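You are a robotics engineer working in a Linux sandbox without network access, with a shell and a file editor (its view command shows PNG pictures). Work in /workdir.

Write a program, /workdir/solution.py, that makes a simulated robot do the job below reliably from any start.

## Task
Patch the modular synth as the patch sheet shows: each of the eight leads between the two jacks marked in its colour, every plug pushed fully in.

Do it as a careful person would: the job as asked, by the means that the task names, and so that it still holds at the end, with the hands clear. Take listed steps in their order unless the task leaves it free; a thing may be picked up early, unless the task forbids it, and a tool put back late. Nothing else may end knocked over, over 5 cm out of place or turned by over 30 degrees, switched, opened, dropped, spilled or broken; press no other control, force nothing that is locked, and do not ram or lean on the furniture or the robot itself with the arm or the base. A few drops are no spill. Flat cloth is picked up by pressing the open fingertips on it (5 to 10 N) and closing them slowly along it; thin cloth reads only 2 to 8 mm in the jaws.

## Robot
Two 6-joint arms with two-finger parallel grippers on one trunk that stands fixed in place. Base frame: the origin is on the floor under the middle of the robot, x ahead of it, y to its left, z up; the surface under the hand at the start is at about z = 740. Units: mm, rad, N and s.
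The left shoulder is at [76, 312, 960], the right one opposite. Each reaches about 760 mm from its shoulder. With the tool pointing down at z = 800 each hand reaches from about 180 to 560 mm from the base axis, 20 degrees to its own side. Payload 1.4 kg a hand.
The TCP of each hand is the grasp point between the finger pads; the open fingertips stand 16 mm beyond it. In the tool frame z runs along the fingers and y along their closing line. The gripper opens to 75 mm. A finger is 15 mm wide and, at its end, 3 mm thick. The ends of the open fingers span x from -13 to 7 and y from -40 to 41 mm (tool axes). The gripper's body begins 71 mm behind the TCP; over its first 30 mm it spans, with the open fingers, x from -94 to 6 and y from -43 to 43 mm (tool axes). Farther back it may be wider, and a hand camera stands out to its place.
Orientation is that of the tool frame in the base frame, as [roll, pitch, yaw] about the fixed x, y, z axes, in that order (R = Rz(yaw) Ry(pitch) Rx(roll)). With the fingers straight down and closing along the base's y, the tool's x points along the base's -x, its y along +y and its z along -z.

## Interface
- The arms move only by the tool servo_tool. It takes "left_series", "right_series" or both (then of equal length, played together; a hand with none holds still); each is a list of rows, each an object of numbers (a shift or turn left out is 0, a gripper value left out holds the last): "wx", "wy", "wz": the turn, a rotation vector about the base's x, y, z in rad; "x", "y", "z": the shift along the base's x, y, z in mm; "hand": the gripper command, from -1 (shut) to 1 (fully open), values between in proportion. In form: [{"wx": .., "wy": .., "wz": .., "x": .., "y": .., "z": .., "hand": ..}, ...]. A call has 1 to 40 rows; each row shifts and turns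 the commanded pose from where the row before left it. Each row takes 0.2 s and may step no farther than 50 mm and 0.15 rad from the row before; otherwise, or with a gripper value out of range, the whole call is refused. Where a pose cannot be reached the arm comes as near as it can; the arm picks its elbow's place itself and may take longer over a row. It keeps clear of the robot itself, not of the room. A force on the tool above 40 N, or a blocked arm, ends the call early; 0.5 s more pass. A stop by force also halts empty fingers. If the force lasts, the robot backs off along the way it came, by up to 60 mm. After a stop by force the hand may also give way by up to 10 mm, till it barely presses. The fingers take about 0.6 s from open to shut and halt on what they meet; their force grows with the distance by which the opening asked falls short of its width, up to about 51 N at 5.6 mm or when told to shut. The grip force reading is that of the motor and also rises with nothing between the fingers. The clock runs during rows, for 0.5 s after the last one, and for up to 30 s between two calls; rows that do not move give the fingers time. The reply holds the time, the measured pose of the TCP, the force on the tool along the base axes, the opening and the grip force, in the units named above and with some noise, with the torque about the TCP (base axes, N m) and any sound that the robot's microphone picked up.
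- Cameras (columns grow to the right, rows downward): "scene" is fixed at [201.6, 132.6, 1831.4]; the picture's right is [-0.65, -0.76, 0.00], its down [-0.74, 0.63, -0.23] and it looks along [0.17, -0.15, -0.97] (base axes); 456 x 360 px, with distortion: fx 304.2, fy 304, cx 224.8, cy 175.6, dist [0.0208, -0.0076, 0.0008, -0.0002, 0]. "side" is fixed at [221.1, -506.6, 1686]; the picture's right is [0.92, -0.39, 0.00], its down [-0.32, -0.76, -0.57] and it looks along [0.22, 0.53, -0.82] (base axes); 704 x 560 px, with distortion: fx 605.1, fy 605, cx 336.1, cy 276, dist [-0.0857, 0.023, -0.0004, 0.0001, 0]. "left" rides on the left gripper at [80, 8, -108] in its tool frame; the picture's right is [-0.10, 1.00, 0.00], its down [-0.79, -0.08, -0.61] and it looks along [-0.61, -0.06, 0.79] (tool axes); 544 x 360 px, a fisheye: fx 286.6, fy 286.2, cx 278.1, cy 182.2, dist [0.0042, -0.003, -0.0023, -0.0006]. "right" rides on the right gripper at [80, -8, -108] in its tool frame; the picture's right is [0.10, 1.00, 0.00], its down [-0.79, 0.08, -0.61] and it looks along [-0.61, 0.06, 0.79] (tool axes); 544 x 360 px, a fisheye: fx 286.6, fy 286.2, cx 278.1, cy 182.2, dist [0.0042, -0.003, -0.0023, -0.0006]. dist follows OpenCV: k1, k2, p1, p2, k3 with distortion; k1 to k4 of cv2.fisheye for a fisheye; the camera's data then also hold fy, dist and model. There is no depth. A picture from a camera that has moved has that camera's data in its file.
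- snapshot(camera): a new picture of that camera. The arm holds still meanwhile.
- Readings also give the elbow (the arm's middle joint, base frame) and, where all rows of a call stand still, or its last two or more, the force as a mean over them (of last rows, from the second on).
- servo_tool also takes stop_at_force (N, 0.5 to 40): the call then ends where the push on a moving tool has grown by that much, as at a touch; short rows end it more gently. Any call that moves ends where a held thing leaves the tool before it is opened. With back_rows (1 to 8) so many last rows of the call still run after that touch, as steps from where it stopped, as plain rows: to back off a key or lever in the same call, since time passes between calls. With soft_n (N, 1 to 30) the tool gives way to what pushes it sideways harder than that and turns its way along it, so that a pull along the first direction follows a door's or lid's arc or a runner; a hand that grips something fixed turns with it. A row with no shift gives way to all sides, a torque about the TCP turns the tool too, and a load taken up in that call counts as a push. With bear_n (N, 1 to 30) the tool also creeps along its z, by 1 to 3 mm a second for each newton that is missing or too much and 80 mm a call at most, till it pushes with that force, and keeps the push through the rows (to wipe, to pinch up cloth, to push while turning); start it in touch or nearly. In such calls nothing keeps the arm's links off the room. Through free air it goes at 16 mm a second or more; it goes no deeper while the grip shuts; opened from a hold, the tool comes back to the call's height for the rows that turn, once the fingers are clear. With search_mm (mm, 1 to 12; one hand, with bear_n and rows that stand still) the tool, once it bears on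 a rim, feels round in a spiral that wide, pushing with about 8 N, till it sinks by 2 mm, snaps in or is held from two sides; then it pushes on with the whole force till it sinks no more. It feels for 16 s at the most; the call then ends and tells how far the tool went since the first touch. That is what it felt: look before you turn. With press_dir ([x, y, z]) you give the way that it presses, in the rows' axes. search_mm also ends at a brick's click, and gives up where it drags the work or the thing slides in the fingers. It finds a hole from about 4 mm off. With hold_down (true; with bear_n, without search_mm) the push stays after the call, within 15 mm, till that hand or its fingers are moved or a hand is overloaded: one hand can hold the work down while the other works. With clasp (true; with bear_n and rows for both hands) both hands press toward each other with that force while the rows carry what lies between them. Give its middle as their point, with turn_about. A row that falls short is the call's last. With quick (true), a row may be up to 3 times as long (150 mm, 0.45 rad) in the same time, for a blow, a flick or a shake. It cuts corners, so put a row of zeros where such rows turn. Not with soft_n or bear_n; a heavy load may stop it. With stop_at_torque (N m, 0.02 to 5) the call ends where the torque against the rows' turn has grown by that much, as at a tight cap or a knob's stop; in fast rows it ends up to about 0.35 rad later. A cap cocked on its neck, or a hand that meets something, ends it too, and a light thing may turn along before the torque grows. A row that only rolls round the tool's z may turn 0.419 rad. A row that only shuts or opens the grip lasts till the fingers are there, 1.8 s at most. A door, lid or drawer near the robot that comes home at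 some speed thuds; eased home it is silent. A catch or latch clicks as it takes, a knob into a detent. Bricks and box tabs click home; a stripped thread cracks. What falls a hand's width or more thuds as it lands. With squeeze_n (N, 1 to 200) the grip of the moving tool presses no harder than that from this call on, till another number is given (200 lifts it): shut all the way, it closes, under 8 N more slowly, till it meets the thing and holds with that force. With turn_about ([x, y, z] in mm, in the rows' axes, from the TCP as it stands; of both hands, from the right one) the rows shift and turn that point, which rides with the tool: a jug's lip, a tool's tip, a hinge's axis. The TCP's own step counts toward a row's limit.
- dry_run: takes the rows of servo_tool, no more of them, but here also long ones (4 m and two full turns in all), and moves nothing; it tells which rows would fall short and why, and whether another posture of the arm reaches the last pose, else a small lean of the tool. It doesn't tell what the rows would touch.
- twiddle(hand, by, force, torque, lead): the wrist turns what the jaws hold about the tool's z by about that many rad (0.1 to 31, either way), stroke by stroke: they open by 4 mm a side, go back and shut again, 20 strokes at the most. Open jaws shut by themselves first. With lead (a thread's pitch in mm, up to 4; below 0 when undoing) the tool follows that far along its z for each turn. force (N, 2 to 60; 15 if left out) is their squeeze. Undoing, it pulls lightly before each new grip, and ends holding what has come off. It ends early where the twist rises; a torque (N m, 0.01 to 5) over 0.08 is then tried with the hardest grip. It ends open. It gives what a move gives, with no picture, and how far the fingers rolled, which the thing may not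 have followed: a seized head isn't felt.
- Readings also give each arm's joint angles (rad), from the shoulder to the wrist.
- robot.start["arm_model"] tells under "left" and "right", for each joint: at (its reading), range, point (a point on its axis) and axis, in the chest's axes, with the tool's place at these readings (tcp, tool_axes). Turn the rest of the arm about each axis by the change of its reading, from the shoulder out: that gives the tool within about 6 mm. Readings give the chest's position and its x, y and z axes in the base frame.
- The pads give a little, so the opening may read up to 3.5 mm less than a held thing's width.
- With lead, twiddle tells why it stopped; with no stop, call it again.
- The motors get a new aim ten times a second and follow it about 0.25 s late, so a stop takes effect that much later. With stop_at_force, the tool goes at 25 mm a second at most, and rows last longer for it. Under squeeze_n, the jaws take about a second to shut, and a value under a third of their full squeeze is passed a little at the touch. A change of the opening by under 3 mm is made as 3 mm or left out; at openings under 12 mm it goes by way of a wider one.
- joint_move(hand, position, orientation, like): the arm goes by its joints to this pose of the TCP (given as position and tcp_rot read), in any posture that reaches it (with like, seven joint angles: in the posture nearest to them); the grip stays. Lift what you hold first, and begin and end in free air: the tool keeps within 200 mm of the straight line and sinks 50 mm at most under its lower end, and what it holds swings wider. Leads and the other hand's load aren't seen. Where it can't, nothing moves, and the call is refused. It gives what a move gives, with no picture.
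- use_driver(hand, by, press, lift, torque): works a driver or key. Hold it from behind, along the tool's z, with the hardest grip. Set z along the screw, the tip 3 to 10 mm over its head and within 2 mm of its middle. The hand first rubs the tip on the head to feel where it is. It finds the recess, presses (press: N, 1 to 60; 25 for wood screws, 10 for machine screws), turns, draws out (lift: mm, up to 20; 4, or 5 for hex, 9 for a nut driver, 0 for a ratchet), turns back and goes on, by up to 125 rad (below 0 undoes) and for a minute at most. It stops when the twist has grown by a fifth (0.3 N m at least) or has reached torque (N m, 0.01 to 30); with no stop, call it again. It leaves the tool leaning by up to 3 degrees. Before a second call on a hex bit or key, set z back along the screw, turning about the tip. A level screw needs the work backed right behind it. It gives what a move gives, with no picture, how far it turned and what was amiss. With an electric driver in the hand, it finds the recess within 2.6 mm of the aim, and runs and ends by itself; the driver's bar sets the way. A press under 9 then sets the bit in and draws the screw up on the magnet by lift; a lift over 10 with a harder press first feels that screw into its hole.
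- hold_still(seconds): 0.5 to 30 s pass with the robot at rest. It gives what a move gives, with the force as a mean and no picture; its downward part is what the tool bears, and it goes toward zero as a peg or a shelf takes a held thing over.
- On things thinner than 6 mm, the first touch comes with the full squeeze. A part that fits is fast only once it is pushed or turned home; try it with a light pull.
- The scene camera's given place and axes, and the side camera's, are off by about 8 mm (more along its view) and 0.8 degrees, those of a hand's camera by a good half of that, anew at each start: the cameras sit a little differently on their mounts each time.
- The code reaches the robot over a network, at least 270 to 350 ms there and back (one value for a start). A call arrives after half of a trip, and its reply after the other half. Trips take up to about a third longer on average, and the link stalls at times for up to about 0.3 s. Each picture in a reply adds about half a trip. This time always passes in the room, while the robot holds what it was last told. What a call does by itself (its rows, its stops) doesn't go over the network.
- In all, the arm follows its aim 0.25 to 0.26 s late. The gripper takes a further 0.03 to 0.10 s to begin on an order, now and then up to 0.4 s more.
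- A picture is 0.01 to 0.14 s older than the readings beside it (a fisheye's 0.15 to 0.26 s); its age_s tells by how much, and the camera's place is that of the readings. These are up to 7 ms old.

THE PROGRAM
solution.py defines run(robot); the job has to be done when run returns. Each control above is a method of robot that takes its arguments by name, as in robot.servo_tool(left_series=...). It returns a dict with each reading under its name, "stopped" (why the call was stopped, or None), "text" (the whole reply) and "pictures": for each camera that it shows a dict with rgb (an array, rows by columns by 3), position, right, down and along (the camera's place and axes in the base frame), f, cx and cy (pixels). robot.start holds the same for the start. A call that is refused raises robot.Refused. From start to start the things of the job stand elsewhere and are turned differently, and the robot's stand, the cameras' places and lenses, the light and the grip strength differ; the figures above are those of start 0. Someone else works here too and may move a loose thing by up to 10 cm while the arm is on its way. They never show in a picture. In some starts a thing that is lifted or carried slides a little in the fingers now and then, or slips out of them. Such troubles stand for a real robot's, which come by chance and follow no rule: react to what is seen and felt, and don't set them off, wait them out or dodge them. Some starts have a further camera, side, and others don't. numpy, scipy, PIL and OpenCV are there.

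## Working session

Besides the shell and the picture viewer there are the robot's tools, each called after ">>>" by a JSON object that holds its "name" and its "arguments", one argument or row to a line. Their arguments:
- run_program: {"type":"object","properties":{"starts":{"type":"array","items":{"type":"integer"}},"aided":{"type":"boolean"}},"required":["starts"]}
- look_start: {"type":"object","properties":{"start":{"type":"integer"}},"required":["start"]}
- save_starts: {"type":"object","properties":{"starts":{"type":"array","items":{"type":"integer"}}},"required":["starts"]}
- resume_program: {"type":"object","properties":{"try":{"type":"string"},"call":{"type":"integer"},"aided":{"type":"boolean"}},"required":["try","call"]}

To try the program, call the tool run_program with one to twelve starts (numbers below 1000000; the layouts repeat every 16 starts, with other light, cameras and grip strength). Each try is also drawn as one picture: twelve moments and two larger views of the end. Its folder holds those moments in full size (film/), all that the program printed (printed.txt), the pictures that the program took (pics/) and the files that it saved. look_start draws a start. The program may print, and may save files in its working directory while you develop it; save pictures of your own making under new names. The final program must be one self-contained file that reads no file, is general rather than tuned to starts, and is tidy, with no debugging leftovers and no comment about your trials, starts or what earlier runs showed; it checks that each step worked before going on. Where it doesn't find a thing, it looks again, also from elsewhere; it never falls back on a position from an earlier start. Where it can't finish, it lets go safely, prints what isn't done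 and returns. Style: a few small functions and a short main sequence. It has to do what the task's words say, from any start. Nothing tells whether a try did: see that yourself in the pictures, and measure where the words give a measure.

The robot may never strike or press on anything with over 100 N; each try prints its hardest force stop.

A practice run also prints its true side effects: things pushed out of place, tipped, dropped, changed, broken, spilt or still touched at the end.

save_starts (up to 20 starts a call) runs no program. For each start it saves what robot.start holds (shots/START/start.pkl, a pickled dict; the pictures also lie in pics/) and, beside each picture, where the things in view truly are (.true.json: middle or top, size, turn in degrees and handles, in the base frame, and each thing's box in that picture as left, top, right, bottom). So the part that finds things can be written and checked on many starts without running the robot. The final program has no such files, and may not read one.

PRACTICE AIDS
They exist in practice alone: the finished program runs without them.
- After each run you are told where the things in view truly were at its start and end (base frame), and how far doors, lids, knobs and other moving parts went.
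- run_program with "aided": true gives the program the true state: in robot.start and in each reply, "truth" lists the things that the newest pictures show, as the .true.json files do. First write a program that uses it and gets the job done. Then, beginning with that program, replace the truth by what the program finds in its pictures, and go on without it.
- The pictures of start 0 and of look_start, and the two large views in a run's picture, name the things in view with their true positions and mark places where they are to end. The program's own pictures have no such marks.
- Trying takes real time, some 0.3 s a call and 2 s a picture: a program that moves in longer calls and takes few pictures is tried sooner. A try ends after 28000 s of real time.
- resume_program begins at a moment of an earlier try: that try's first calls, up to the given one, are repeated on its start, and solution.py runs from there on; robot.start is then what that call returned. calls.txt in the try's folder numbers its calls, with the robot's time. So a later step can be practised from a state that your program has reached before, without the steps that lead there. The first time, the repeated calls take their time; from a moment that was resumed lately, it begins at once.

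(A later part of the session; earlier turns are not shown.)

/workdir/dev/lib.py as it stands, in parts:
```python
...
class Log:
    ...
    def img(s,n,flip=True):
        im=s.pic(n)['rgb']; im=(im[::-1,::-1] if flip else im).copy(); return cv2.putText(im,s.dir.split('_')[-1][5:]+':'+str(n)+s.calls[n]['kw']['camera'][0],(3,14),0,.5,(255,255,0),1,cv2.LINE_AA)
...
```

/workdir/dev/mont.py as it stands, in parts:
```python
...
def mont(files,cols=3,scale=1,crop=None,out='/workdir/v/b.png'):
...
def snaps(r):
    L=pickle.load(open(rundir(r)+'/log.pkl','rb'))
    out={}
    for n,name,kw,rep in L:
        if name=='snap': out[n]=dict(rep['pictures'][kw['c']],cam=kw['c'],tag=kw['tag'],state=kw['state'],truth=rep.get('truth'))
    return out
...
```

```bash
cd /workdir; cat src/f_survey.py src/g_take.py; cat dev/mk.sh dev/hook.py dev/lib.py dev/x1.py
```

```text
# ---------------------------------------------------------------- getting to know the bench

def calibrate_camera(bench, arm):
    """Fits the camera's mount from pictures of the open fingers over the table."""
    pictures = [arm.robot.start['pictures'][arm.hand]]
    for y in (330, 250, 170):
        travel(bench, arm, arm.solve(np.array([380, SIDE[arm.hand] * y, 930]), leaning(0, 0.14)), opening=75)
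        pictures.append(arm.robot.snapshot(camera=arm.hand)['pictures'][arm.hand])
        mount = fit_mount(arm.hand, pictures)
        if mount:
            arm.mount = mount
            return


def sight_synth(bench, arm):
    """A view with the whole panel in it, and the panel's frame as that view has it."""
    s = SIDE[arm.hand]
    for x, y, lean in ((470, 100, 0.38), (450, 0, 0.45), (450, 200, 0.38), (420, 100, 0.2)):
        travel(bench, arm, arm.solve(np.array([x, s * y, 930]), leaning(-0.35 * s, lean)), opening=0)
        view = arm.picture()
        frame = locate_panel(view, np.arange(410, 700, 7.0), PANEL)
        if frame and view.met > 170:
            return view, frame
    raise Setback('the synth was not found')


def panel_white(view, frame):
    X, tone = panel_regions()
    uv = view.project(frame[0] + X[(tone > 0) & (np.abs(X[:, 1] + MODULE / 2) > MODULE / 2)] @ frame[1].T)
    return np.median(chroma(sample(view.rgb, uv[sample(view.clear, uv) > 0.99])), 0)


def find_synth(bench):
    """Places the synth where the positions that the arms read agree best with their views of it."""
    sights = []
    for arm in bench.arms.values():
        calibrate_camera(bench, arm)
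        outer = arm.picture()
        inner, frame = sight_synth(bench, arm)
        arm.white = panel_white(inner, frame)
        for view in (outer, inner):
            if register(view, frame, 8, 0.02):
                view.t, view.R = (view.t - frame[0]) @ frame[1], frame[1].T @ view.R
                sights.append((arm, view))
    local = np.array([arm.tool_of(view)[0] for arm, view in sights]) @ [1, 1j, 0]
    read = np.array([forward(arm.hand, view.joints)[0] for arm, view in sights]) @ [1, 1j, 0]
    yaw = np.angle(np.vdot(local - local.mean(), read - read.mean()))
    centre = read.mean() - np.exp(1j * yaw) * local.mean()
    bench.synth = np.array([centre.real, centre.imag, PANEL]), about(2, yaw)
    for arm, view in sights:
        view.t, view.R = bench.place(view.t), bench.synth[1] @ view.R
        arm.trust(view)


def find_synth_again(bench, arm):
    _, (place, axes) = sight_synth(bench, arm)
    if norm(place - bench.synth[0]) > 15 or norm(rotvec(axes @ bench.synth[1].T)) > 0.05:
        bench.synth = np.r_[place[:2], PANEL], about(2, rotvec(axes)[2])


def read_patch(bench):
    """Reads the sheet from one place after another until two readings agree."""
    readings = []
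    for aside, distance in ((0, 300), (-40, 270), (40, 330), (80, 300), (-80, 300), (0, 380)) * 2:
        for arm in list(bench.arms.values())[::-1 if bench.synth[0][1] < 0 else 1]:
            middle = bench.sheet[0] if bench.sheet else bench.synth[0] + [250, 0, 115]
            goal = viewpoint(bench, arm, middle + [0, aside, 0], -0.6 * arm.radial(middle), distance, (50, 55, 60))
            travel(bench, arm, goal, opening=0)
            view = arm.picture()
            frame = locate_panel(view, np.arange(660, 960, 10.0), 907, SHEET_SLOPE, SHEET_SCALE)
            patch = frame and read_sheet(view, frame)
            if patch:
                bench.sheet = frame
                if patch in readings:
                    bench.patch = patch
                    return
                readings.append(patch)
                break
    raise Setback('the patch sheet could not be read')

# ---------------------------------------------------------------- finding and taking a plug

GRIP_POINT = np.array([-2, 0, 11.7])
TIP_REACH = 26.0
WIDE = 22.0


def free_space(bench):
    return lambda X: (X[:, 0] > 240) & (X[:, 0] < 800) & (np.abs(X[:, 1]) < 650) & (bench.room(X) > 3)


def sight(bench, arm, colour):
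    view = bench.look(arm)
    return view, colour_map(view, colour, bench.synth)


def survey_leads(bench):
    """Notes roughly where each lead lies."""
    best = {}
    for arm in bench.arms.values():
        s = SIDE[arm.hand]
        for target in ((380, 110 * s), (380, 330 * s), (520, bench.synth[0][1] + 290 * s),
                       (660, bench.synth[0][1] + 290 * s)):
            travel(bench, arm, viewpoint(bench, arm, np.r_[target, TABLE], distance=320), opening=0)
            view = bench.look(arm)
            for colour in COLOURS:
                plugs = find_plugs([(view, colour_map(view, colour, bench.synth))], free_space(bench))
                if sum(plug[2] - 0.45 for plug in plugs) > best.get(colour, 0):
                    best[colour], bench.seen[colour] = sum(plug[2] - 0.45 for plug in plugs), plugs


def plan_grasp(bench, arm, middle, axis):
    """The best way to take a plug, as (cost, TCP, tool axes, way in, slant of the plug in the fingers), or None."""
    slant, roll = grid(np.radians([53, 56, 60, 66]), np.radians(np.arange(-180, 180, 4)))
    level = unit(np.cross(axis, UP) + [1e-6, 0, 0])
    way = np.outer(np.cos(roll), np.cross(axis, level)) + np.outer(np.sin(roll), level)
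    x = np.outer(np.sin(slant), axis) - np.cos(slant)[:, None] * way
    z = np.outer(np.cos(slant), axis) + np.sin(slant)[:, None] * way
    R = np.stack([x, np.cross(z, x), z], -1)
    p = middle + (MIDDLE - TIP_REACH) * axis - R @ GRIP_POINT
    _, margin, gap = bench.clearance(arm, p, R, WIDE)
    _, margin_before, gap_before = bench.clearance(arm, p - 40 * way + 10 * UP, R, WIDE)
    dig = TABLE - (p[:, None] + hand_points(WIDE)[:8] @ R.transpose(0, 2, 1))[..., 2].min(1)
    margin, gap = np.minimum(margin, margin_before), np.minimum(gap, gap_before)
    cost = (slant - slant[0]) * 5 + np.maximum(dig, 0) + np.maximum(14 - gap, 0) / 4 + 4 * np.maximum(0.25 - margin, 0)
    cost[(margin < 0.05) | (gap < 4) | (dig > 3)] = np.inf
    i = cost.argmin()
    return (cost[i], p[i], R[i], way[i], slant[i]) if np.isfinite(cost[i]) else None


def take_lying(bench, arm, colour, middle, axis):
    """Takes a plug that lies on the table; gives its slant in the fingers."""
    for back, reach in ((50, 30), (18, 12), (None, None)):
        plan = plan_grasp(bench, arm, middle, axis)
        if not plan:
            raise Setback('the plug cannot be reached')
        _, p, R, way, slant = plan
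        if back is None:
            break
        if back > 30:
            travel(bench, arm, arm.solve(p + back * UP, R), opening=WIDE)
        else:
            arm.move(p + back * UP, R, still=1)
        plugs = find_plugs([sight(bench, arm, colour)], lambda X: norm(X - middle) < reach)
        say('lying', back, [(q[0] - middle, np.degrees(rotvec(np.eye(3))[0] + np.arccos(min(1, q[1] @ axis))).round(1), round(q[2], 2)) for q in plugs])
        if not plugs:
            raise Setback('the plug is no longer there')
        middle, axis, _ = min(plugs, key=lambda plug: norm(plug[0] - middle) - 40 * plug[2])
    arm.move(p + 12 * UP, R)
    if arm.move(p - 18 * UP, R, step=3, stop_at_force=4):
        raise Setback('the fingers did not meet the table')
    say('touch', arm.pose()[0] - p, arm.read('force'))
    plugs = find_plugs([sight(bench, arm, colour)], lambda X: norm(X - middle) < 10)
    say('down', [((q[0] - arm.pose()[0]) @ arm.pose()[1], round(q[2], 2)) for q in plugs])
    say('opening', arm.grip(0))
    return slant
#!/bin/bash
# mk.sh [experiment.py] : builds solution.py with the development hooks
cd /workdir; cat src/[a-z]_*.py $1 dev/hook.py > solution.py; python -m pyflakes solution.py 2>/dev/null | head; python -c "import ast;ast.parse(open('solution.py').read())"

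# ================================================================ development hooks
import pickle, time, sys
np.set_printoptions(precision=2, suppress=True, linewidth=200)
LOG = open('log.pk', 'wb'); T0 = time.time()
def rec(kind, **kw):
    pickle.dump((kind, Proxy.n, kw), LOG); LOG.flush()
def pack(r):
    r = {k: v for k, v in r.items() if k not in ('arm_model',)}
    if 'pictures' in r:
        r['pictures'] = {c: dict(p, rgb=cv2.imencode('.png', p['rgb'])[1]) for c, p in r['pictures'].items() if c in SIDE}
    return r
class Proxy:
    n = 0; t = 0; truth = None
    def __init__(s, robot):
        s.robot, s.start, s.Refused = robot, robot.start, robot.Refused; rec('start', r=pack(robot.start))
    def __getattr__(s, name):
        def f(**kw):
            r = getattr(s.robot, name)(**kw); Proxy.n += 1; Proxy.t = r.get('time', Proxy.t)
            if name == 'snapshot': Proxy.truth = r.get('truth')
            rec('call', name=name, kw=kw, r=pack(r))
            if r.get('stopped') and 'as was asked' not in r['stopped']: say('STOP', r['stopped'][:150])
            if r.get('heard'): say('heard', r['heard'])
            return r
        return f
TXT = open('notes.txt', 'w')
def say(*a):
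    print(f'[{Proxy.n} {Proxy.t:.0f}s]', *[round(float(x), 2) if isinstance(x, (float, np.floating)) else x for x in a], file=TXT, flush=True)
def truth(c): return [(t['centre'], t.get('tilt')) for t in Proxy.truth or [] if t['name'].startswith(c) and 'plug' in t['name']]
def state(b):
    return dict(synth=b.synth, sheet=b.sheet, patch=b.patch, plugged=dict(b.plugged), seen=dict(b.seen), arms={h: dict(offset=a.offset, mount=a.mount, white=a.white, home=a.home) for h, a in b.arms.items()})
_look = Bench.look
def look(self, arm, *a, **k):
    o = arm.offset.copy(); v = _look(self, arm, *a, **k)
    p, R, _ = forward(arm.hand, v.joints + o); p1, R1 = arm.tool_of(v)
    rec('look', hand=arm.hand, t=v.t, R=v.R, met=v.met, opening=float(arm.read('opening')), moved=p1 - p, state=state(self), caller=sys._getframe(1).f_code.co_name)
    return v
Bench.look = look
_run = run
def run(robot):
    try: _run(Proxy(robot))
    except Exception:
        import traceback; say(traceback.format_exc()); raise
    finally: say('end', 'real', time.time() - T0)
import glob,pickle,sys
for f in sorted(glob.glob('/workdir/src/[a-y]_*.py')): exec(compile(open(f).read(),f,'exec'))
np.set_printoptions(precision=2,suppress=True,linewidth=200)
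from mont import mont,snaps,rundir
def start(s): return pickle.load(open(f'/workdir/shots/{s}/start.pkl','rb'))
def given(p):
    u,_,v=np.linalg.svd(np.array([p['right'],p['down'],p['along']],float).T); return np.array(p['position'],float),u@v
def rpose(st,h): return np.array(st[h+'_position']),Rotation.from_euler('xyz',st[h+'_tcp_rot']).as_matrix()
def draw(im,uv,s,col=(255,0,0),r=1):
    for u in np.asarray(uv).reshape(-1,2):
        if np.abs(u).max()<5000: cv2.circle(im,tuple(((u+.5)*s*16-8).astype(int)),int(r*16),col,-1,cv2.LINE_AA,4)
    return im
def big(rgb,s): return cv2.resize(np.clip(rgb,0,255).astype(np.uint8),None,fx=s,fy=s,interpolation=cv2.INTER_CUBIC)
class Log:
    def __init__(s,r):
        s.dir=rundir(r); s.calls={}; s.looks={}; s.recs=[]
        with open(s.dir+'/log.pk','rb') as f:
            while True:
                try: k,n,kw=pickle.load(f)
                except Exception: break
                if k=='start': s.start=kw['r']
                elif k=='call': s.calls[n]=kw
                elif k=='look': s.looks[n]=kw
                else: s.recs.append((k,n,kw))
        s.snaps=[n for n,c in s.calls.items() if c['name']=='snapshot']
    def pic(s,n):
        c=s.calls[n]; p=c['r']['pictures'][c['kw']['camera']]; return dict(p,rgb=cv2.imdecode(p['rgb'],1))
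    def view(s,n):
        l=s.looks[n]; a=l['state']['arms'][l['hand']]; v=View(s.pic(n),*a['mount']); v.clear=gripper_mask(v,l['opening']); v.white=a['white']; v.t,v.R,v.met=l['t'],l['R'],l['met']; v.synth=l['state']['synth']; v.mount=a['mount']; return v
    def img(s,n,flip=True):
        im=s.pic(n)['rgb']; im=(im[::-1,::-1] if flip else im).copy(); return cv2.putText(im,s.dir.split('_')[-1][5:]+':'+str(n)+s.calls[n]['kw']['camera'][0],(3,14),0,.5,(255,255,0),1,cv2.LINE_AA)
    def truth(s,n,c): return [(t['centre'],t.get('tilt')) for t in s.calls[n]['r'].get('truth') or [] if t['name'].startswith(c) and 'plug' in t['name']]
def runs(r): return [f"{r}:{d.split('start')[-1]}" for d in sorted(glob.glob(f'/workdir/runs/{r:03d}_start*'),key=lambda d:int(d.split('start')[-1]))]

def run(robot):
    bench = Bench(robot)
    find_synth(bench); say('synth', bench.synth[0], np.degrees(rotvec(bench.synth[1])[2]), [a.offset for a in bench.arms.values()])
    read_patch(bench); say('sheet', bench.sheet[0], bench.patch == {'red': [(0, 1), (1, 2)], 'orange': [(0, 0), (1, 5)], 'yellow': [(0, 2), (1, 4)], 'green': [(0, 3), (1, 6)], 'blue': [(0, 5), (1, 8)], 'purple': [(0, 7), (1, 9)], 'pink': [(0, 6), (1, 11)], 'black': [(0, 8), (1, 10)]})
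    survey_leads(bench); rec('state', **state(bench)); plans = {}
    for c, P in bench.seen.items():
        opts = [(g[0], h, p) for p in P for h, a in bench.arms.items() for g in [plan_grasp(bench, a, p[0], p[1])] if g and p[2] > .58]
        say(c, [(p[0][:2].round(), int(np.degrees(np.arctan2(p[1][1], p[1][0]))), round(p[2], 2)) for p in P], [(round(o[0], 1), o[1]) for o in opts])
        if opts: plans[c] = min(opts, key=lambda o: o[0])
    k = int(robot.start['pictures']['scene']['rgb'].astype(int).sum())
    c = list(plans)[k % len(plans)]; _, h, plug = plans[c]; arm = bench.arms[h]; other = bench.arms[OTHER[h]]; s = SIDE[h]; say('take', c, h)
    slant = take_lying(bench, arm, c, plug[0], plug[1]); rec('held', colour=c, slant=slant, hand=h)
    bench.look(arm); arm.shift(40 * UP, step=15); bench.look(arm); say(truth(c))
    arm.follow([raised(arm, arm.joints(), 1000)], step=25); bench.look(arm)
    col = 3 if h == 'left' else 8; J = bench.jack((0, col)); az = .6 * arm.radial(J); R = leaning(az, slant - .09)
    tip = GRIP_POINT + TIP_REACH * np.array([np.sin(slant), 0, np.cos(slant)])
    front = bench.place(jack_place((0, col)) + [-120, 0, 0]); front[2] = 960
    arm.move(front - R @ tip, R, step=25, still=3)
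    other.follow([viewpoint(bench, other, np.r_[front[:2], 840], distance=380, leans=(45, 50))], opening=0); bench.look(other); say(truth(c)); bench.look(arm)
    front[2] = 825; arm.move(front - R @ tip, R, step=20, still=2); bench.look(other); say(truth(c)); bench.look(arm)
    arm.move(J + 30 * UP - R @ tip, R, step=15, still=1); bench.look(other); say(truth(c))
    for z in (15, 6, 4):
        v = bench.look(arm); p, Q = arm.pose(); say('hover', v.met, p + Q @ tip - J); arm.move(J + z * UP - R @ tip, R, still=1)
    v = bench.look(arm); p, Q = arm.pose(); say('hover', v.met, p + Q @ tip - J); bench.look(other); say(truth(c))
```

```bash
cd /workdir; cat dev/mont.py; ls runs | tail -12; for s in 0 2 3 4 6; do tail -n 14 runs/017_start$s/notes.txt | cut -c1-220; done
```

```text
import sys,glob,os
from PIL import Image, ImageDraw
def mont(files,cols=3,scale=1,crop=None,out='/workdir/v/b.png'):
    ims=[]
    for f in files:
        im=Image.open(f).convert('RGB') if isinstance(f,str) else Image.fromarray(f)
        if crop: im=im.crop(crop)
        im=im.resize((int(im.width*scale),int(im.height*scale)),Image.LANCZOS)
        if isinstance(f,str): ImageDraw.Draw(im).text((3,3),os.path.basename(f)[:-4],fill=(255,0,0))
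        ims.append(im)
    w=max(i.width for i in ims); h=max(i.height for i in ims); cols=min(cols,len(ims))
    W=Image.new('RGB',(w*cols,h*((len(ims)+cols-1)//cols)))
    for i,im in enumerate(ims): W.paste(im,((i%cols)*w,(i//cols)*h))
    W.save(out)
def rundir(r):
    r=str(r).split(':'); return sorted(glob.glob(f'/workdir/runs/{int(r[0]):03d}_start'+(r[1] if len(r)>1 else '*')))[-1]
import pickle
def snaps(r):
    L=pickle.load(open(rundir(r)+'/log.pkl','rb'))
    out={}
    for n,name,kw,rep in L:
        if name=='snap': out[n]=dict(rep['pictures'][kw['c']],cam=kw['c'],tag=kw['tag'],state=kw['state'],truth=rep.get('truth'))
    return out
if __name__=='__main__':
    import cv2
    S=snaps(sys.argv[1]); ns=[int(n) for n in sys.argv[2].split(',')] if sys.argv[2]!='all' else list(S)
    crop=tuple(map(int,sys.argv[5].split(','))) if len(sys.argv)>5 else None
    fs=[cv2.putText(S[n]['rgb'].copy(),str(n),((crop[0] if crop else 0)+3,(crop[1] if crop else 0)+12),0,.4,(255,0,0)) for n in ns]
    mont(fs,int(sys.argv[3]) if len(sys.argv)>3 else 3,float(sys.argv[4]) if len(sys.argv)>4 else 1,crop)
015_start7
015_start8
016_start1
016_start4
017_start0
017_start1
017_start2
017_start3
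017_start4
017_start5
017_start6
017_start8
[37 71s] lying 18 [(array([-0.  , -0.27,  0.  ]), np.float64(1.1), np.float64(0.98)), (array([-3.97, -9.82,  0.  ]), np.float64(171.5), np.float64(0.57))]
[39 74s] touch [-0.03  0.22  8.99] [ 2.8 -0.9  0.4]
[40 74s] down [(array([-6.09,  0.32, 19.32]), np.float64(0.99))]
[41 77s] opening 8.3
[44 79s] [([592.0, -254.0, 785.0], 90), ([628.0, -268.0, 745.0], 90)]
[49 92s] [([379.0, -36.0, 994.0], 5), ([486.0, -184.0, 788.0], 36)]
[52 96s] [([381.0, -49.0, 852.0], 5), ([475.0, -190.0, 749.0], 82)]
[55 100s] [([505.0, -69.0, 849.0], 5), ([474.0, -199.0, 746.0], 81)]
[56 100s] hover 226 [ 3.2  -4.86 29.43]
[58 103s] hover 228 [-1.06 -2.95 12.58]
[60 105s] hover 224 [ 0.06 -0.24  6.17]
[62 107s] hover 223 [-1.18  0.3   3.52]
[63 107s] [([502.0, -64.0, 823.0], 6), ([472.0, -202.0, 746.0], 83)]
[63 107s] end real 131.56
[37 67s] lying 18 [(array([ 0.37, -0.4 ,  0.  ]), np.float64(0.3), np.float64(0.99))]
[39 71s] touch [-0.19  0.08  5.06] [ 0.8 -0.4 -1.2]
[40 71s] down [(array([-3.82,  0.78, 16.75]), np.float64(0.99))]
[41 72s] opening 8.6
[44 75s] [([341.0, -191.0, 786.0], 90), ([380.0, -197.0, 745.0], 90)]
[49 87s] [([373.0, -50.0, 980.0], 4), ([431.0, -90.0, 763.0], 11)]
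[52 91s] [([384.0, -55.0, 847.0], 4), ([429.0, -79.0, 754.0], 53)]
[55 95s] [([502.0, -67.0, 848.0], 5), ([420.0, -74.0, 755.0], 52)]
[56 95s] hover 229 [ 0.03 -3.45 30.88]
[58 98s] hover 227 [-0.5  -0.56 14.71]
[60 100s] hover 221 [-0.01 -0.82  4.58]
[62 101s] hover 222 [ 0.75 -0.12  4.51]
[63 101s] [([504.0, -64.0, 822.0], 5), ([420.0, -74.0, 755.0], 52)]
[63 101s] end real 104.9
[38 69s] lying 18 [(array([0.14, 0.01, 0.  ]), np.float64(1.2), np.float64(1.0)), (array([-1.21, 10.16,  0.  ]), np.float64(172.7), np.float64(0.59))]
[40 72s] touch [ 1.91  0.52 10.1 ] [-3.6 -0.7  1.4]
[41 72s] down [(array([-5.69,  2.47, 21.27]), np.float64(1.0))]
[42 74s] opening 8.6
[45 76s] [([588.0, 288.0, 780.0], 90), ([625.0, 289.0, 745.0], 90)]
[50 89s] [([376.0, 117.0, 979.0], 5), ([487.0, 232.0, 761.0], 24)]
[53 93s] [([382.0, 117.0, 848.0], 4), ([511.0, 233.0, 760.0], 29)]
[56 97s] [([502.0, 112.0, 847.0], 4), ([517.0, 234.0, 760.0], 30)]
[57 97s] hover 225 [-0.29  2.62 30.27]
[59 100s] hover 221 [-1.41  2.85 13.68]
[61 102s] hover 218 [-0.17 -1.57  5.88]
[63 103s] hover 209 [-0.04 -1.5   4.28]
[64 103s] [([503.0, 108.0, 821.0], 5), ([518.0, 234.0, 760.0], 30)]
[64 103s] end real 124.77
[38 68s] lying 18 [(array([-0.31,  0.59,  0.  ]), np.float64(1.6), np.float64(1.0))]
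[40 72s] touch [-0.25 -0.41  5.57] [-0.9  0.1 -0.6]
[41 72s] down [(array([-5.22, -0.42, 16.29]), np.float64(1.0))]
[42 74s] opening 8.4
[45 76s] []
[50 88s] []
[53 93s] []
[56 97s] []
[57 97s] hover 219 [ 0.22  6.77 21.08]
[59 99s] hover 218 [ 0.26  2.62 15.3 ]
[61 101s] hover 213 [-1.67 -0.83  4.18]
[63 103s] hover 214 [ 0.09 -1.    3.68]
[64 103s] []
[64 103s] end real 103.96
[38 70s] lying 18 [(array([-0.74,  0.4 ,  0.  ]), np.float64(0.3), np.float64(1.0)), (array([ 1.08, 10.8 ,  0.  ]), np.float64(173.2), np.float64(0.59))]
[40 73s] touch [ 0.76 -0.87 10.63] [-2.7 -0.6  0.9]
[41 73s] down [(array([-7.98,  0.4 , 20.51]), np.float64(0.99))]
[42 75s] opening 8.7
[45 77s] [([481.0, 181.0, 745.0], 90), ([522.0, 172.0, 782.0], 90)]
[50 89s] [([422.0, 57.0, 763.0], 4), ([374.0, 17.0, 980.0], 6)]
[53 93s] [([431.0, 59.0, 758.0], 39), ([383.0, 23.0, 851.0], 5)]
[56 97s] [([426.0, 58.0, 756.0], 48), ([504.0, 18.0, 848.0], 5)]
[57 97s] hover 228 [ 1.16  0.67 29.98]
[59 100s] hover 222 [-1.04  2.31 13.39]
[61 102s] hover 218 [0.65 0.4  5.92]
[63 104s] hover 214 [ 0.56 -0.58  3.73]
[64 104s] [([427.0, 50.0, 756.0], 47), ([503.0, 16.0, 822.0], 6)]
[64 104s] end real 108.88
```

View /workdir/start0/pics/000_side.png

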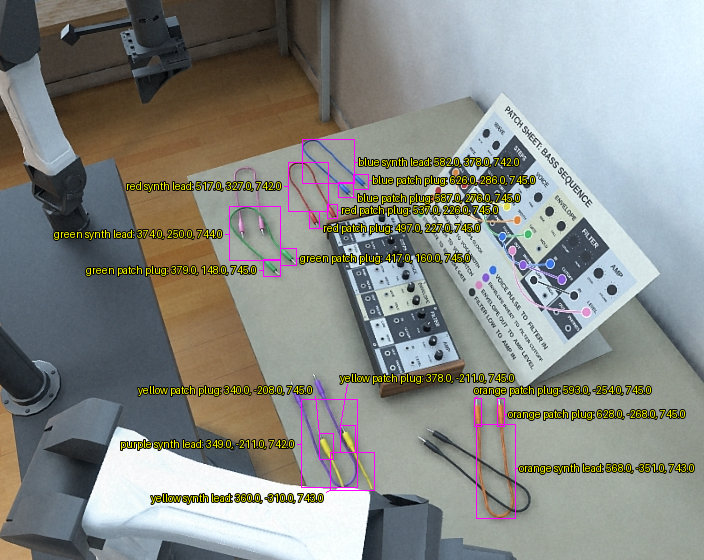

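```bash
cd /workdir/dev; cat > t24.py <<'E'
from lib import *
fs=[]
for r,ns in (('17:0',(42,44,48,62)),('17:2',(42,44,56,62)),('17:3',(43,45,57,63))):
    L=Log(r); print(r,L.snaps[-14:])
    for n in ns:
        n=min(L.snaps,key=lambda m:abs(m-n)); fs.append(L.img(n,False)[60:330,120:440])
mont(fs,4,1.25)
E
python t24.py
```

```text
17:0 [40, 42, 44, 46, 49, 50, 52, 53, 55, 56, 58, 60, 62, 63]
17:2 [40, 42, 44, 46, 49, 50, 52, 53, 55, 56, 58, 60, 62, 63]
17:3 [41, 43, 45, 47, 50, 51, 53, 54, 56, 57, 59, 61, 63, 64]
```

View /workdir/v/b.png

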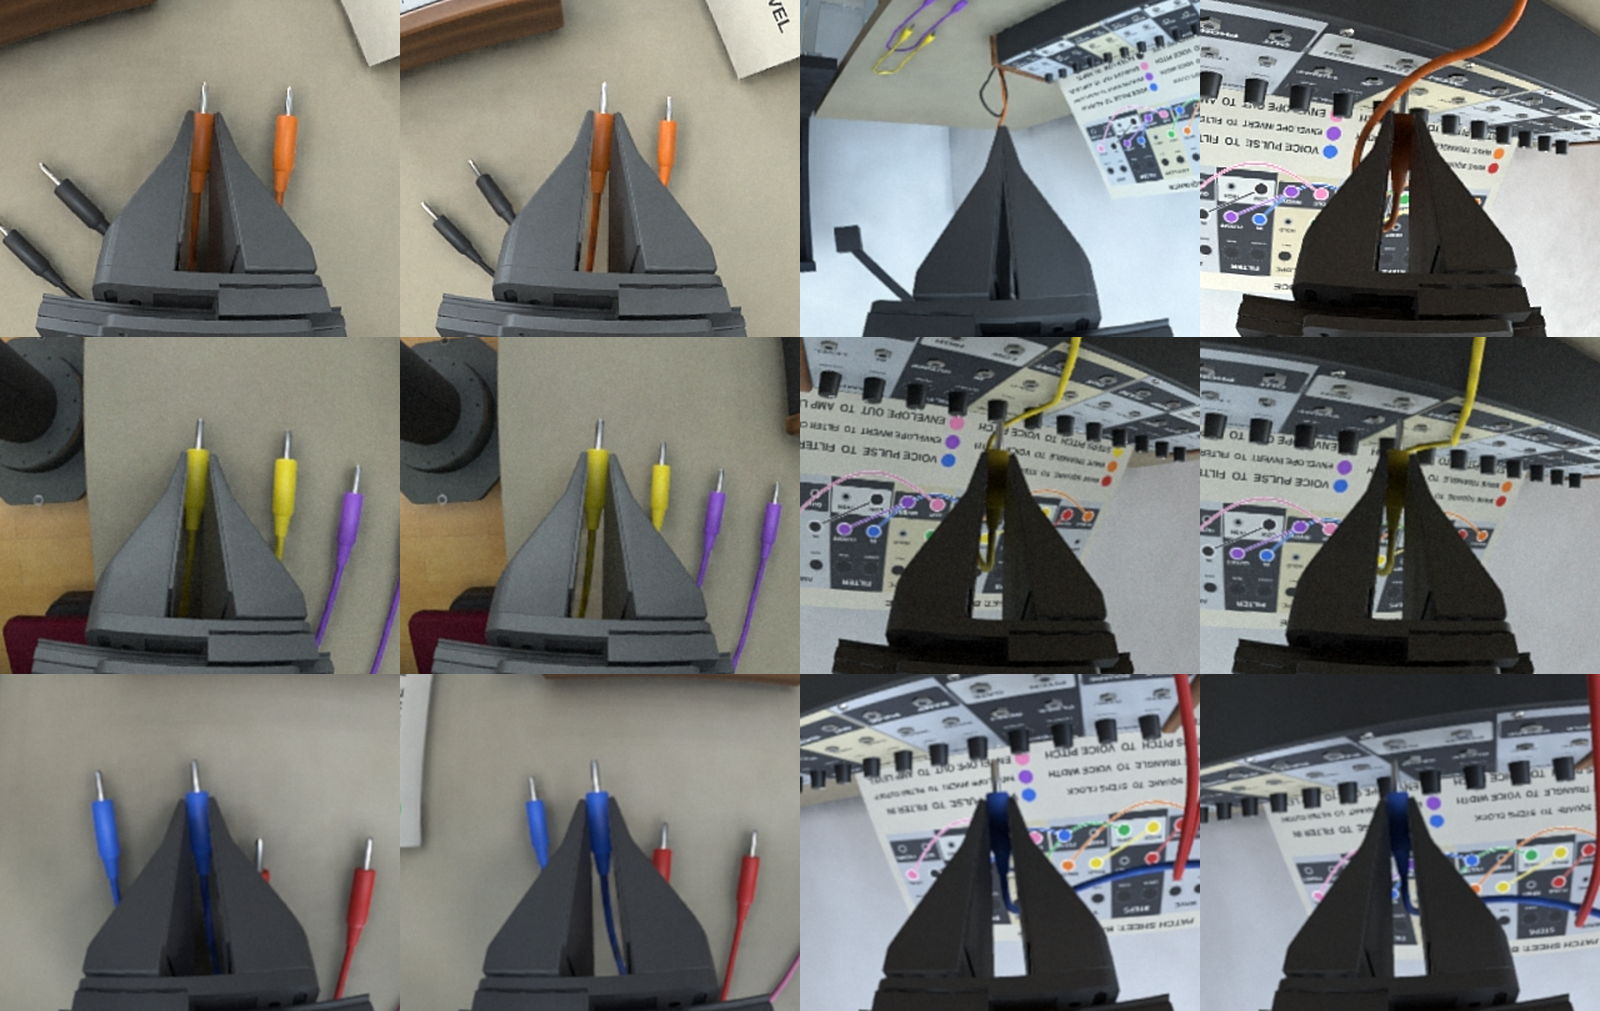

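```bash
cd /workdir/dev; ls -lt e*.py base.py trk.py | head -20; cat base.py | cut -c1-220; for f in e11 e12 e13; do echo "#### $f"; cat $f.py | cut -c1-260; done; ls ../runs
```

```text
-rw-r--r-- 1 agent agent 1129 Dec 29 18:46 e13.py
-rw-r--r-- 1 agent agent  521 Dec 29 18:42 e12.py
-rw-r--r-- 1 agent agent  778 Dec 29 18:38 e11.py
-rw-r--r-- 1 agent agent  805 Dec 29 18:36 e10.py
-rw-r--r-- 1 agent agent  815 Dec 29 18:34 e9.py
-rw-r--r-- 1 agent agent  653 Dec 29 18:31 e8.py
-rw-r--r-- 1 agent agent 1188 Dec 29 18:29 e7.py
-rw-r--r-- 1 agent agent  776 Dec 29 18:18 e6.py
-rw-r--r-- 1 agent agent 1079 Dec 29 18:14 e5.py
-rw-r--r-- 1 agent agent  860 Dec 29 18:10 e4.py
-rw-r--r-- 1 agent agent 4036 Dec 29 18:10 trk.py
-rw-r--r-- 1 agent agent 1359 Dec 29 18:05 e3.py
-rw-r--r-- 1 agent agent  993 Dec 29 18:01 e2.py
-rw-r--r-- 1 agent agent 4156 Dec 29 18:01 base.py
import numpy as np, cv2, pickle, time, sys
from scipy.spatial.transform import Rotation as Rot
np.set_printoptions(precision=2,suppress=True,linewidth=200)
SIDE={'left':1.,'right':-1.}
QLO=np.array([-2.583,-1.535,0.035,-1.535,0.035,-2.059]); QHI=np.array([3.019,2.059,3.054,1.535,3.106,2.059])
def unit(v):
    v=np.asarray(v,float); return v/np.maximum(np.linalg.norm(v,axis=-1,keepdims=True),1e-12)
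def turn(w): return Rot.from_rotvec(w).as_matrix()
def logm(R): return Rot.from_matrix(R).as_rotvec()
def about(axis,a):
    a=np.asarray(a,float); c,s=np.cos(a),np.sin(a); R=np.zeros(a.shape+(3,3)); i,j=(axis+1)%3,(axis+2)%3
    R[...,axis,axis]=1; R[...,i,i]=R[...,j,j]=c; R[...,j,i]=s; R[...,i,j]=-s; return R
DOWN=np.diag([-1.,1,-1])
def tilted(az,tilt,roll=0.):
    """azimuth of the lean, lean (positive: camera underneath)"""
    return about(2,np.radians(az))@about(0,np.radians(roll))@about(1,-np.radians(tilt))@DOWN
def fk(h,q):
    s=SIDE[h]; q=np.asarray(q,float); R1=about(2,-s*q[...,0]); R2=R1@about(1,q[...,1]); R3=R2@about(1,q[...,2]-np.pi/2); R4=R3@about(1,q[...,3]-np.pi/2)
    R=R4@about(0,s*(q[...,4]-np.pi/2))@about(2,s*q[...,5])@DOWN
    sh=np.array([60,300*s,960.1])+R1@[20,0,0]; el=sh+R2@[0,0,264]; w4=el+R3@[245,0,60]; w=w4+R4@[0,0,-74]
    return w+R@[44,0,166.3],R,np.stack([sh,el,w4,w],-2)
def ik(h,p,R):
    s=SIDE[h]; w=p-R@[44,0,166.3]-[60,300*s,960.1]; az=np.arctan2(w[...,1],w[...,0])
    M=about(2,-az)@R@DOWN
    b=-np.arcsin(np.clip(M[...,1,2],-1,1)); a=np.arctan2(M[...,0,2],M[...,2,2]); c=np.arctan2(M[...,1,0],M[...,1,1])
    r=np.hypot(w[...,0],w[...,1])-20+74*np.sin(a); z=w[...,2]+74*np.cos(a); d=np.hypot(r,z); L=np.hypot(245,60)
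    k=(d*d+264**2-L*L)/(2*d*264)
    q2=np.arctan2(r,z)-np.arccos(np.clip(k,-1,1))
    t=np.arctan2(60,245)-np.arctan2(z-264*np.cos(q2),r-264*np.sin(q2))
    q=np.stack([-s*az,q2,t-q2+np.pi/2,a-t+np.pi/2,s*b+np.pi/2,s*c],-1)
    return q,np.minimum(np.minimum(q-QLO,QHI-q).min(-1),(264+L-d)/100)
class Rig:
    def __init__(s,robot):
        s.robot=robot; s.r=robot.start; s.log=[]; s.n=0
    def pose(s,h): return np.array(s.r[h+'_position']),Rot.from_euler('xyz',s.r[h+'_tcp_rot']).as_matrix()
    def q(s,h): return ik(h,*s.pose(h))[0]
    def call(s,name='servo_tool',**kw):
        t=time.time(); s.r=getattr(s.robot,name)(**kw); s.n+=1; s.log.append((s.n,name,kw,s.r))
        if s.r['stopped']: print('  stopped:',s.r['stopped'])
        return s.r
    def rows(s,h,poses,hand=None):
        out=[]; p0,R0=s.pose(h)
        for p,R in poses:
            row=dict(zip(('x','y','z','wx','wy','wz'),map(float,np.r_[p-p0,logm(R@R0.T)]))); p0,R0=p,R
            if hand is not None: row['hand']=hand/37.5-1
            out.append(row)
        return out
    def line(s,h,p,R=None,step=30,hand=None,still=0,**kw):
        p0,R0=s.pose(h); R=R0 if R is None else R; p=np.array(p,float); w=logm(R@R0.T)
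        n=int(max(1,np.ceil(np.linalg.norm(p-p0)/step),np.ceil(np.linalg.norm(w)/.12)))
        rows=s.rows(h,[(p0+(p-p0)*t,turn(w*t)@R0) for t in np.arange(1,n+1)/n]+[(p,R)]*still,hand)
        for i in range(0,len(rows),40): s.call(**{h+'_series':rows[i:i+40]},**kw)
        return s.r
    def swing(s,h,p,R,hand=None):
        p=np.array(p,float); q1,m=ik(h,p,R)
        if m<0.02: print('UNREACHABLE',h,p,q1,m); return False
        q0=s.q(h); n=2
        while True:
            P,RR,_=fk(h,q0+(q1-q0)*np.linspace(0,1,n)[:,None])
            if np.linalg.norm(np.diff(P,axis=0),axis=1).max()<35 and np.linalg.norm(logm(RR[1:]@RR[:-1].transpose(0,2,1)),axis=1).max()<.13: break
            n+=1
        rows=s.rows(h,list(zip(P[1:],RR[1:])),hand)
        for i in range(0,len(rows),40): s.call(**{h+'_series':rows[i:i+40]})
        e=s.pose(h)[0]-p
        if np.linalg.norm(e)>5: print('  off',h,e)
        return True
    def snap(s,c,tag=''):
        r=s.robot.snapshot(camera=c); s.n+=1; s.log.append((s.n,'snap',dict(c=c,tag=tag,state={k:v for k,v in s.r.items() if k not in('text','truth','pictures')}),r)); 
        if tag: print('snap',s.n,c,tag)
        s.truth=r.get('truth')
        return r['pictures'][c]
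    def save(s): pickle.dump(s.log,open('log.pkl','wb'))
#### e11
def run(robot):
    g=Rig(robot); h='left'
    g.call('hold_still',seconds=.5); st(g,h)
    Kj=np.array([300,300,400,14,14,14.]); tip=np.array([-2,0,11.7])+25.7*np.array([.866,0,.5])
    p0,R0=g.pose(h); q0=g.q(h); Jm=jac(h,q0,p0+R0@tip)
    qc=q0+Jm.T@np.r_[-4,1,-16,0,0,0]/Kj
    q1=ik(h,p0+[9,-2,9],turn([0,-.04,0])@R0)[0]
    qmove(g,h,qc,q1,3,0); st(g,h,'relaxed'); g.snap(h); tr(g,'red')
    g.call(left_series=[{'hand':-.45}]); st(g,h,'open'); g.snap(h); tr(g,'red')
    p,R=g.pose(h); g.line(h,p+[-60,0,30],R); g.snap(h); g.snap('right'); tr(g,'red')
    g.line('right',g.pose('right')[0]+[-60,-60,60]); g.snap('right')
    g.swing(h,[440,170,900],tilted(-15,25)); g.snap(h); g.snap('side'); tr(g,'red'); print([t for t in g.truth if 'red s' in t['name']])
    g.save()
#### e12
def run(robot):
    g=Rig(robot)
    for h in SIDE:
        s=SIDE[h]
        g.swing(h,[380,330*s,930],tilted(0,8),75); g.snap(h,'V1')
        g.swing(h,[480,330*s,950],tilted(0,32),0); g.snap(h,'V2')
        g.swing(h,[470,100*s,920],tilted(-20*s,22),0); g.snap(h,'V3')
        g.swing(h,[540,60*s,950],tilted(-10*s,58),0); g.snap(h,'V4')
        g.swing(h,[400,200*s,850],tilted(-10*s,10),30); g.snap(h,'V5')
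        g.swing(h,[300,420*s,950],tilted(0,0),30)
    print('real',time.time()-T0, time.time())
    g.save()
#### e13
def run(robot):
    g=Rig(robot); h='left'; tip=np.array([20.3,0,24.5]); rng=np.random.default_rng(1)
    g.swing(h,[400,250,930],tilted(0,8),75); g.snap(h)
    R0=tilted(-25,50); T0_=np.array([520,50,835.]); g.swing(h,T0_-R0@tip+[0,0,50],R0,10); g.line(h,T0_-R0@tip,R0)
    def path(qs,still=0):
        P,RR,_=fk(h,np.array(qs)); rows=[dict(zip(('x','y','z','wx','wy','wz'),map(float,np.r_[P[i+1]-P[i],logm(RR[i+1]@RR[i].T)]))) for i in range(len(qs)-1)]
        g.call(left_series=rows+[{'x':0}]*still)
    D=np.array([.006,-.006,-.006,-.02,.02,.02])
    for mode in range(4):
        E=[]
        for i in range(9):
            T=T0_+rng.uniform(-1.5,1.5,3); q1=ik(h,T-R0@tip,R0)[0]; q0=g.q(h)
            if mode==0: path([q0,q1],1)
            if mode==1: path([q0,q1+D,q1+D,q1+D/2,q1],1)
            if mode==2: path([q0,q1+D,q1-D*.7,q1+D*.5,q1-D*.3,q1+D*.15,q1])
            if mode==3: path([q0,q1+2*D,q1+2*D,q1+D,q1+D/2,q1+D/4,q1],2)
            p,R=g.pose(h); E.append(np.r_[p+R@tip-T,np.degrees(g.q(h)-q1)]); g.snap(h)
        E=np.array(E); print(mode,'first',E[0],'\n rms',np.sqrt((E[1:]**2).mean(0)))
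    g.save()
002_start1
003_start0
004_start0
005_start0
006_start0
007_start0
008_start0
009_start0
010_start0
011_start0
012_start0
013_start0
014_start0
015_start1
015_start2
015_start3
015_start4
015_start5
015_start6
015_start7
015_start8
016_start1
016_start4
017_start0
017_start1
017_start2
017_start3
017_start4
017_start5
017_start6
017_start8
```

```bash
cd /workdir/dev; cat util.py | cut -c1-260; for f in e8 e9 e10; do echo "#### $f"; cat $f.py | cut -c1-260; done; for r in 010 011 012; do echo "## $r"; cut -c1-200 ../runs/${r}_start0/printed.txt | head -40; done
```

```text
def tr(g,c):
    print('   ',[(t['centre'],t.get('tilt'),t.get('yaw')) for t in g.truth or [] if t['name'].startswith(c) and 'plug' in t['name']])
def st(g,h,tag=''): print(tag,g.n,'t',g.r['time'],g.r[h+'_position'],'F',g.r[h+'_force'],'open',g.r[h+'_opening'],g.r[h+'_grip_force'],round(time.time()-T0,1))
T0=time.time()
def jac(h,q,pt):
    p,R,_=fk(h,q); l=R.T@(pt-p); P,RR,_=fk(h,q+1e-5*np.eye(6))
    return np.c_[(P+RR@l-pt)/1e-5/1000,logm(RR@R.T)/1e-5].T
def qread(g,h): return np.array(g.r[h+'_joint angles'])[[0,1,3,4,5,6]]
def tau(g,h):
    p,R=g.pose(h); return jac(h,g.q(h),p).T@np.r_[g.r[h+'_force'],g.r[h+'_moment']]
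def qmove(g,h,q0,q1,n=1,still=0,**kw):
    P,RR,_=fk(h,q0+(q1-q0)*np.linspace(0,1,n+1)[:,None])
    rows=[dict(zip(('x','y','z','wx','wy','wz'),map(float,np.r_[P[i+1]-P[i],logm(RR[i+1]@RR[i].T)]))) for i in range(n)]
    return g.call(**{h+'_series':rows+[{'x':0}]*still},**kw)
np.set_printoptions(precision=3)
#### e8
G=np.array([-2,0,11.7])
def run(robot):
    g=Rig(robot); h='left'
    g.call('hold_still',seconds=.5); st(g,h)
    az=-15; e=about(2,np.radians(az))@[1,0,0]; z=np.array([0,0,1.]); L=25.7
    def mv(d,n=2,**k): g.call(left_series=[dict(x=d[0]/n,y=d[1]/n,z=d[2]/n)]*n,**k)
    for sq,dz in((15,5),(8,0),(8,4),(4,0)):
        mv(-dz*z,squeeze_n=sq); st(g,h,'press'); g.snap(h); tr(g,'red')
        for a in range(2):
            mv(-6*e); st(g,h,'arc'); g.snap(h); tr(g,'red')
    g.call(left_series=[{'z':0}]*3,squeeze_n=200); st(g,h,'hard'); g.snap(h); tr(g,'red')
    g.call(left_series=[{'z':10}]*2); st(g,h,'up'); g.snap(h); tr(g,'red')
    g.save()
#### e9
def run(robot):
    g=Rig(robot); h='left'
    g.call('hold_still',seconds=.5); st(g,h); g.snap(h); g.snap('right'); tr(g,'red')
    Kj=np.array([300,300,400,14,14,14.]); tip=np.array([-2,0,11.7])+25.7*np.array([.866,0,.5])
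    p0,R0=g.pose(h); q0=g.q(h); Jm=jac(h,q0,p0+R0@tip)
    # the command lies 3.4 mm under the hand; take that as the start
    qc=ik(h,p0+[-2.1,0,-3.4],turn([0,np.radians(.9),0])@R0)[0]
    for F in (3,6,9,12,15,18,21,24):
        q1=q0+Jm.T@np.r_[0,0,-F,0,0,0]/Kj; qmove(g,h,qc,q1,2,0); qc=q1
        p,R=g.pose(h); print(F,'tip',(p+R@tip-p0-R0@tip).round(1),'rot',np.degrees(logm(R@R0.T)).round(1),'F',g.r[h+'_force'],[l for l in g.r['text'].split('\n') if 'sound' in l or 'hear' in l],end='')
        g.snap('right'); g.snap(h); tr(g,'red')
        if g.r['stopped']: break
    g.save()
#### e10
def run(robot):
    g=Rig(robot); h='left'
    g.call('hold_still',seconds=.5); st(g,h); print(g.r['text'][-600:])
    Kj=np.array([300,300,400,14,14,14.]); tip=np.array([-2,0,11.7])+25.7*np.array([.866,0,.5])
    p0,R0=g.pose(h); q0=g.q(h); Jm=jac(h,q0,p0+R0@tip)
    qc=q0+Jm.T@np.r_[-3,0,-15,0,0,0]/Kj
    for i in range(1,8):
        q1=qc+Jm.T@np.r_[0,0,-2.5,0,0,0]/Kj+np.linalg.solve(Jm,np.r_[.0012,-.0003,-.0005,0,-.005,0]); qmove(g,h,qc,q1,2,0); qc=q1
        p,R=g.pose(h); print(i,'tip',(p+R@tip-p0-R0@tip).round(1),'rot',np.degrees(logm(R@R0.T)).round(1),'F',g.r[h+'_force'],[k for k in g.r if 'sound' in k],[l for l in g.r['text'].split('\n') if 'sound' in l or 'hear' in l or 'click' in l],end='')
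        g.snap('right'); g.snap(h); tr(g,'red')
        if g.r['stopped']: break
    g.save()
## 010
 1 t 26.6 [458.2, 127.4, 867.4] F [1.9, -0.3, -2.1] open 8.3 50.8 29.8
[[-0.495  0.155  0.855]
 [ 0.085  0.988 -0.129]
 [-0.865  0.009 -0.502]]
 4 t 30.8 [420.5, 191.8, 796.2] F [-0.3, -0.3, 1.0] open 8.3 50.4 37.0
    [([431.0, 189.0, 789.0], 17, 166.0), ([543.0, 190.0, 760.0], 30, -141.0)]
  stopped: stopped in row 12 (left hand): the force on the tool changed by as much as was asked; the commanded pose now lies on the row's line, as far along as the tool got
touch 8 t 40.0 [422.3, 189.8, 768.6] F [1.6, -0.5, -1.1] open 8.3 50.8 51.2
    [([433.0, 187.0, 762.0], 19, 166.0), ([543.0, 190.0, 760.0], 29, -168.0)]
T [425.232 189.014 736.917]
soft 11 t 42.6 [422.6, 189.1, 767.9] F [-1.7, 0.8, 4.8] open 8.5 17.4 54.9
    [([434.0, 187.0, 762.0], 19, 166.0), ([543.0, 190.0, 760.0], 29, -168.0)]
arc 13 t 44.4 [419.4, 190.0, 768.2] F [2.4, -0.6, -0.5] open 8.5 17.3 57.4
    [([430.0, 188.0, 762.0], 19, 166.0), ([544.0, 190.0, 760.0], 29, -168.0)]
arc 16 t 46.8 [414.9, 191.5, 768.4] F [1.1, -0.3, -0.2] open 8.5 17.6 60.9
    [([426.0, 190.0, 762.0], 19, 166.0), ([547.0, 188.0, 760.0], 29, -170.0)]
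arc 19 t 49.2 [411.6, 193.3, 768.2] F [-0.7, 0.2, 1.2] open 8.5 17.4 65.3
    [([422.0, 191.0, 762.0], 19, 166.0), ([548.0, 188.0, 760.0], 29, -170.0)]
arc 22 t 51.5 [409.3, 193.4, 767.8] F [2.3, -0.4, 0.1] open 8.5 17.2 68.8
    [([420.0, 191.0, 762.0], 19, 166.0), ([548.0, 188.0, 760.0], 29, -170.0)]
hard 25 t 54.0 [409.2, 193.4, 767.8] F [1.3, 0.2, 0.0] open 8.3 50.6 72.0
    [([420.0, 191.0, 762.0], 19, 166.0), ([548.0, 188.0, 760.0], 29, -170.0)]
up 27 t 55.8 [404.9, 194.7, 785.2] F [1.0, 0.1, -1.7] open 8.3 50.6 75.1
    [([416.0, 193.0, 779.0], 20, 166.0), ([548.0, 188.0, 760.0], 29, -171.0)]
## 011
 1 t 44.5 [422.7, 189.1, 767.9] F [-0.8, 1.4, 4.2] open 8.5 17.4 27.8
press 2 t 45.8 [425.4, 188.6, 766.2] F [-2.4, 0.2, 6.2] open 8.5 17.5 29.3
    [([436.0, 186.0, 761.0], 26, 167.0), ([543.0, 190.0, 760.0], 29, -168.0)]
arc 4 t 47.6 [422.8, 189.5, 766.4] F [1.8, -0.6, 0.7] open 8.5 17.3 31.7
    [([434.0, 187.0, 761.0], 25, 167.0), ([544.0, 190.0, 760.0], 29, -168.0)]
arc 6 t 49.7 [416.3, 191.5, 766.5] F [1.9, -0.4, -0.5] open 8.5 17.4 34.6
    [([427.0, 189.0, 761.0], 25, 167.0), ([545.0, 189.0, 760.0], 29, -170.0)]
press 8 t 51.5 [416.1, 192.0, 766.5] F [0.8, 0.7, 1.4] open 8.7 10.2 36.6
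    [([427.0, 189.0, 761.0], 25, 167.0), ([545.0, 189.0, 760.0], 29, -170.0)]
arc 10 t 53.3 [410.7, 193.0, 766.4] F [1.8, 0.0, 0.1] open 8.7 10.6 39.1
    [([422.0, 191.0, 761.0], 25, 167.0), ([547.0, 188.0, 760.0], 29, -171.0)]
arc 12 t 55.1 [405.1, 194.6, 766.6] F [1.1, -0.1, -0.3] open 8.7 10.9 42.3
    [([416.0, 193.0, 761.0], 25, 167.0), ([548.0, 188.0, 760.0], 29, -171.0)]
press 14 t 56.9 [406.9, 193.8, 764.4] F [-0.6, 0.8, 5.1] open 8.7 10.6 44.9
    [([418.0, 192.0, 760.0], 31, 167.0), ([548.0, 188.0, 760.0], 29, -171.0)]
arc 16 t 58.6 [402.1, 195.8, 764.8] F [1.6, -0.7, 0.8] open 8.7 11.0 47.5
    [([413.0, 194.0, 760.0], 31, 167.0), ([548.0, 188.0, 760.0], 29, -171.0)]
arc 18 t 60.4 [396.3, 197.1, 764.9] F [1.1, -0.1, 0.7] open 8.7 10.8 50.8
    [([408.0, 196.0, 760.0], 31, 167.0), ([550.0, 187.0, 760.0], 29, -169.0)]
press 20 t 62.2 [395.7, 197.7, 764.4] F [2.3, -0.3, 1.9] open 9.0 6.4 53.5
    [([407.0, 196.0, 760.0], 31, 167.0), ([550.0, 187.0, 760.0], 29, -169.0)]
arc 22 t 64.0 [390.3, 198.9, 764.8] F [1.6, -1.1, 0.5] open 9.0 6.3 56.6
    [([402.0, 197.0, 760.0], 30, 167.0), ([551.0, 186.0, 760.0], 29, -167.0)]
arc 24 t 65.8 [384.4, 200.4, 764.9] F [2.8, -0.7, -0.1] open 9.0 6.0 60.4
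    [([396.0, 199.0, 760.0], 30, 167.0), ([552.0, 186.0, 760.0], 29, -164.0)]
hard 26 t 67.8 [383.8, 200.6, 764.9] F [0.5, -0.1, -1.0] open 8.3 50.9 63.6
    [([395.0, 199.0, 760.0], 31, 167.0), ([552.0, 185.0, 760.0], 29, -164.0)]
up 28 t 69.6 [376.2, 203.7, 777.4] F [0.8, -0.5, -1.9] open 8.3 52.0 66.6
    [([386.0, 201.0, 772.0], 33, 167.0), ([552.0, 185.0, 760.0], 29, -163.0)]
## 012
 1 t 59.0 [511.3, 124.9, 816.2] F [-2.5, 2.0, 4.5] open 8.3 50.9 39.1
    [([523.0, 124.0, 814.0], 8, 172.0), ([549.0, 185.0, 762.0], 30, -168.0)]
3 tip [-0.3  0.4 -0.5] rot [ 0.  -0.2 -0. ] F [-0.9, -0.1, 3.4] []    [([523.0, 124.0, 814.0], 7, 172.0), ([549.0, 185.0, 762.0], 30, -169.0)]
6 tip [-1.4 -0.3 -2.3] rot [ 0.1  0.  -0.1] F [0.8, 0.0, 6.3] []    [([523.0, 124.0, 813.0], 7, 172.0), ([550.0, 185.0, 762.0], 30, -169.0)]
9 tip [-1.9  0.5 -3.9] rot [ 0.3  0.4 -0.1] F [-1.4, 0.3, 7.9] []    [([522.0, 124.0, 812.0], 7, 171.0), ([550.0, 185.0, 762.0], 30, -170.0)]
12 tip [-4.6  1.5 -7.2] rot [ 0.6  1.3 -0.4] F [3.5, -1.3, 6.1] []    [([521.0, 124.0, 810.0], 3, 168.0), ([552.0, 185.0, 761.0], 28, -173.0)]
15 tip [ -7.    1.9 -10. ] rot [ 0.7  1.6 -0.4] F [4.3, -1.2, 7.9] []    [([520.0, 124.0, 809.0], 2, 167.0), ([553.0, 185.0, 761.0], 27, -173.0)]
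18 tip [ -8.7   3.2 -12.7] rot [ 0.8  2.2 -0.4] F [2.6, 0.2, 11.1] []    [([520.0, 124.0, 808.0], 2, 167.0), ([553.0, 185.0, 761.0], 27, -173.0)]
21 tip [-10.7   3.4 -14.7] rot [ 1.2  2.7 -0.4] F [4.6, -1.0, 12.1] []    [([520.0, 124.0, 807.0], 2, 167.0), ([553.0, 185.0, 761.0], 27, -173.0)]
24 tip [-11.7   3.6 -16.6] rot [ 1.3  3.2 -0.7] F [3.5, 0.1, 15.1] []    [([520.0, 124.0, 806.0], 2, 167.0), ([553.0, 185.0, 761.0], 27, -174.0)]
```

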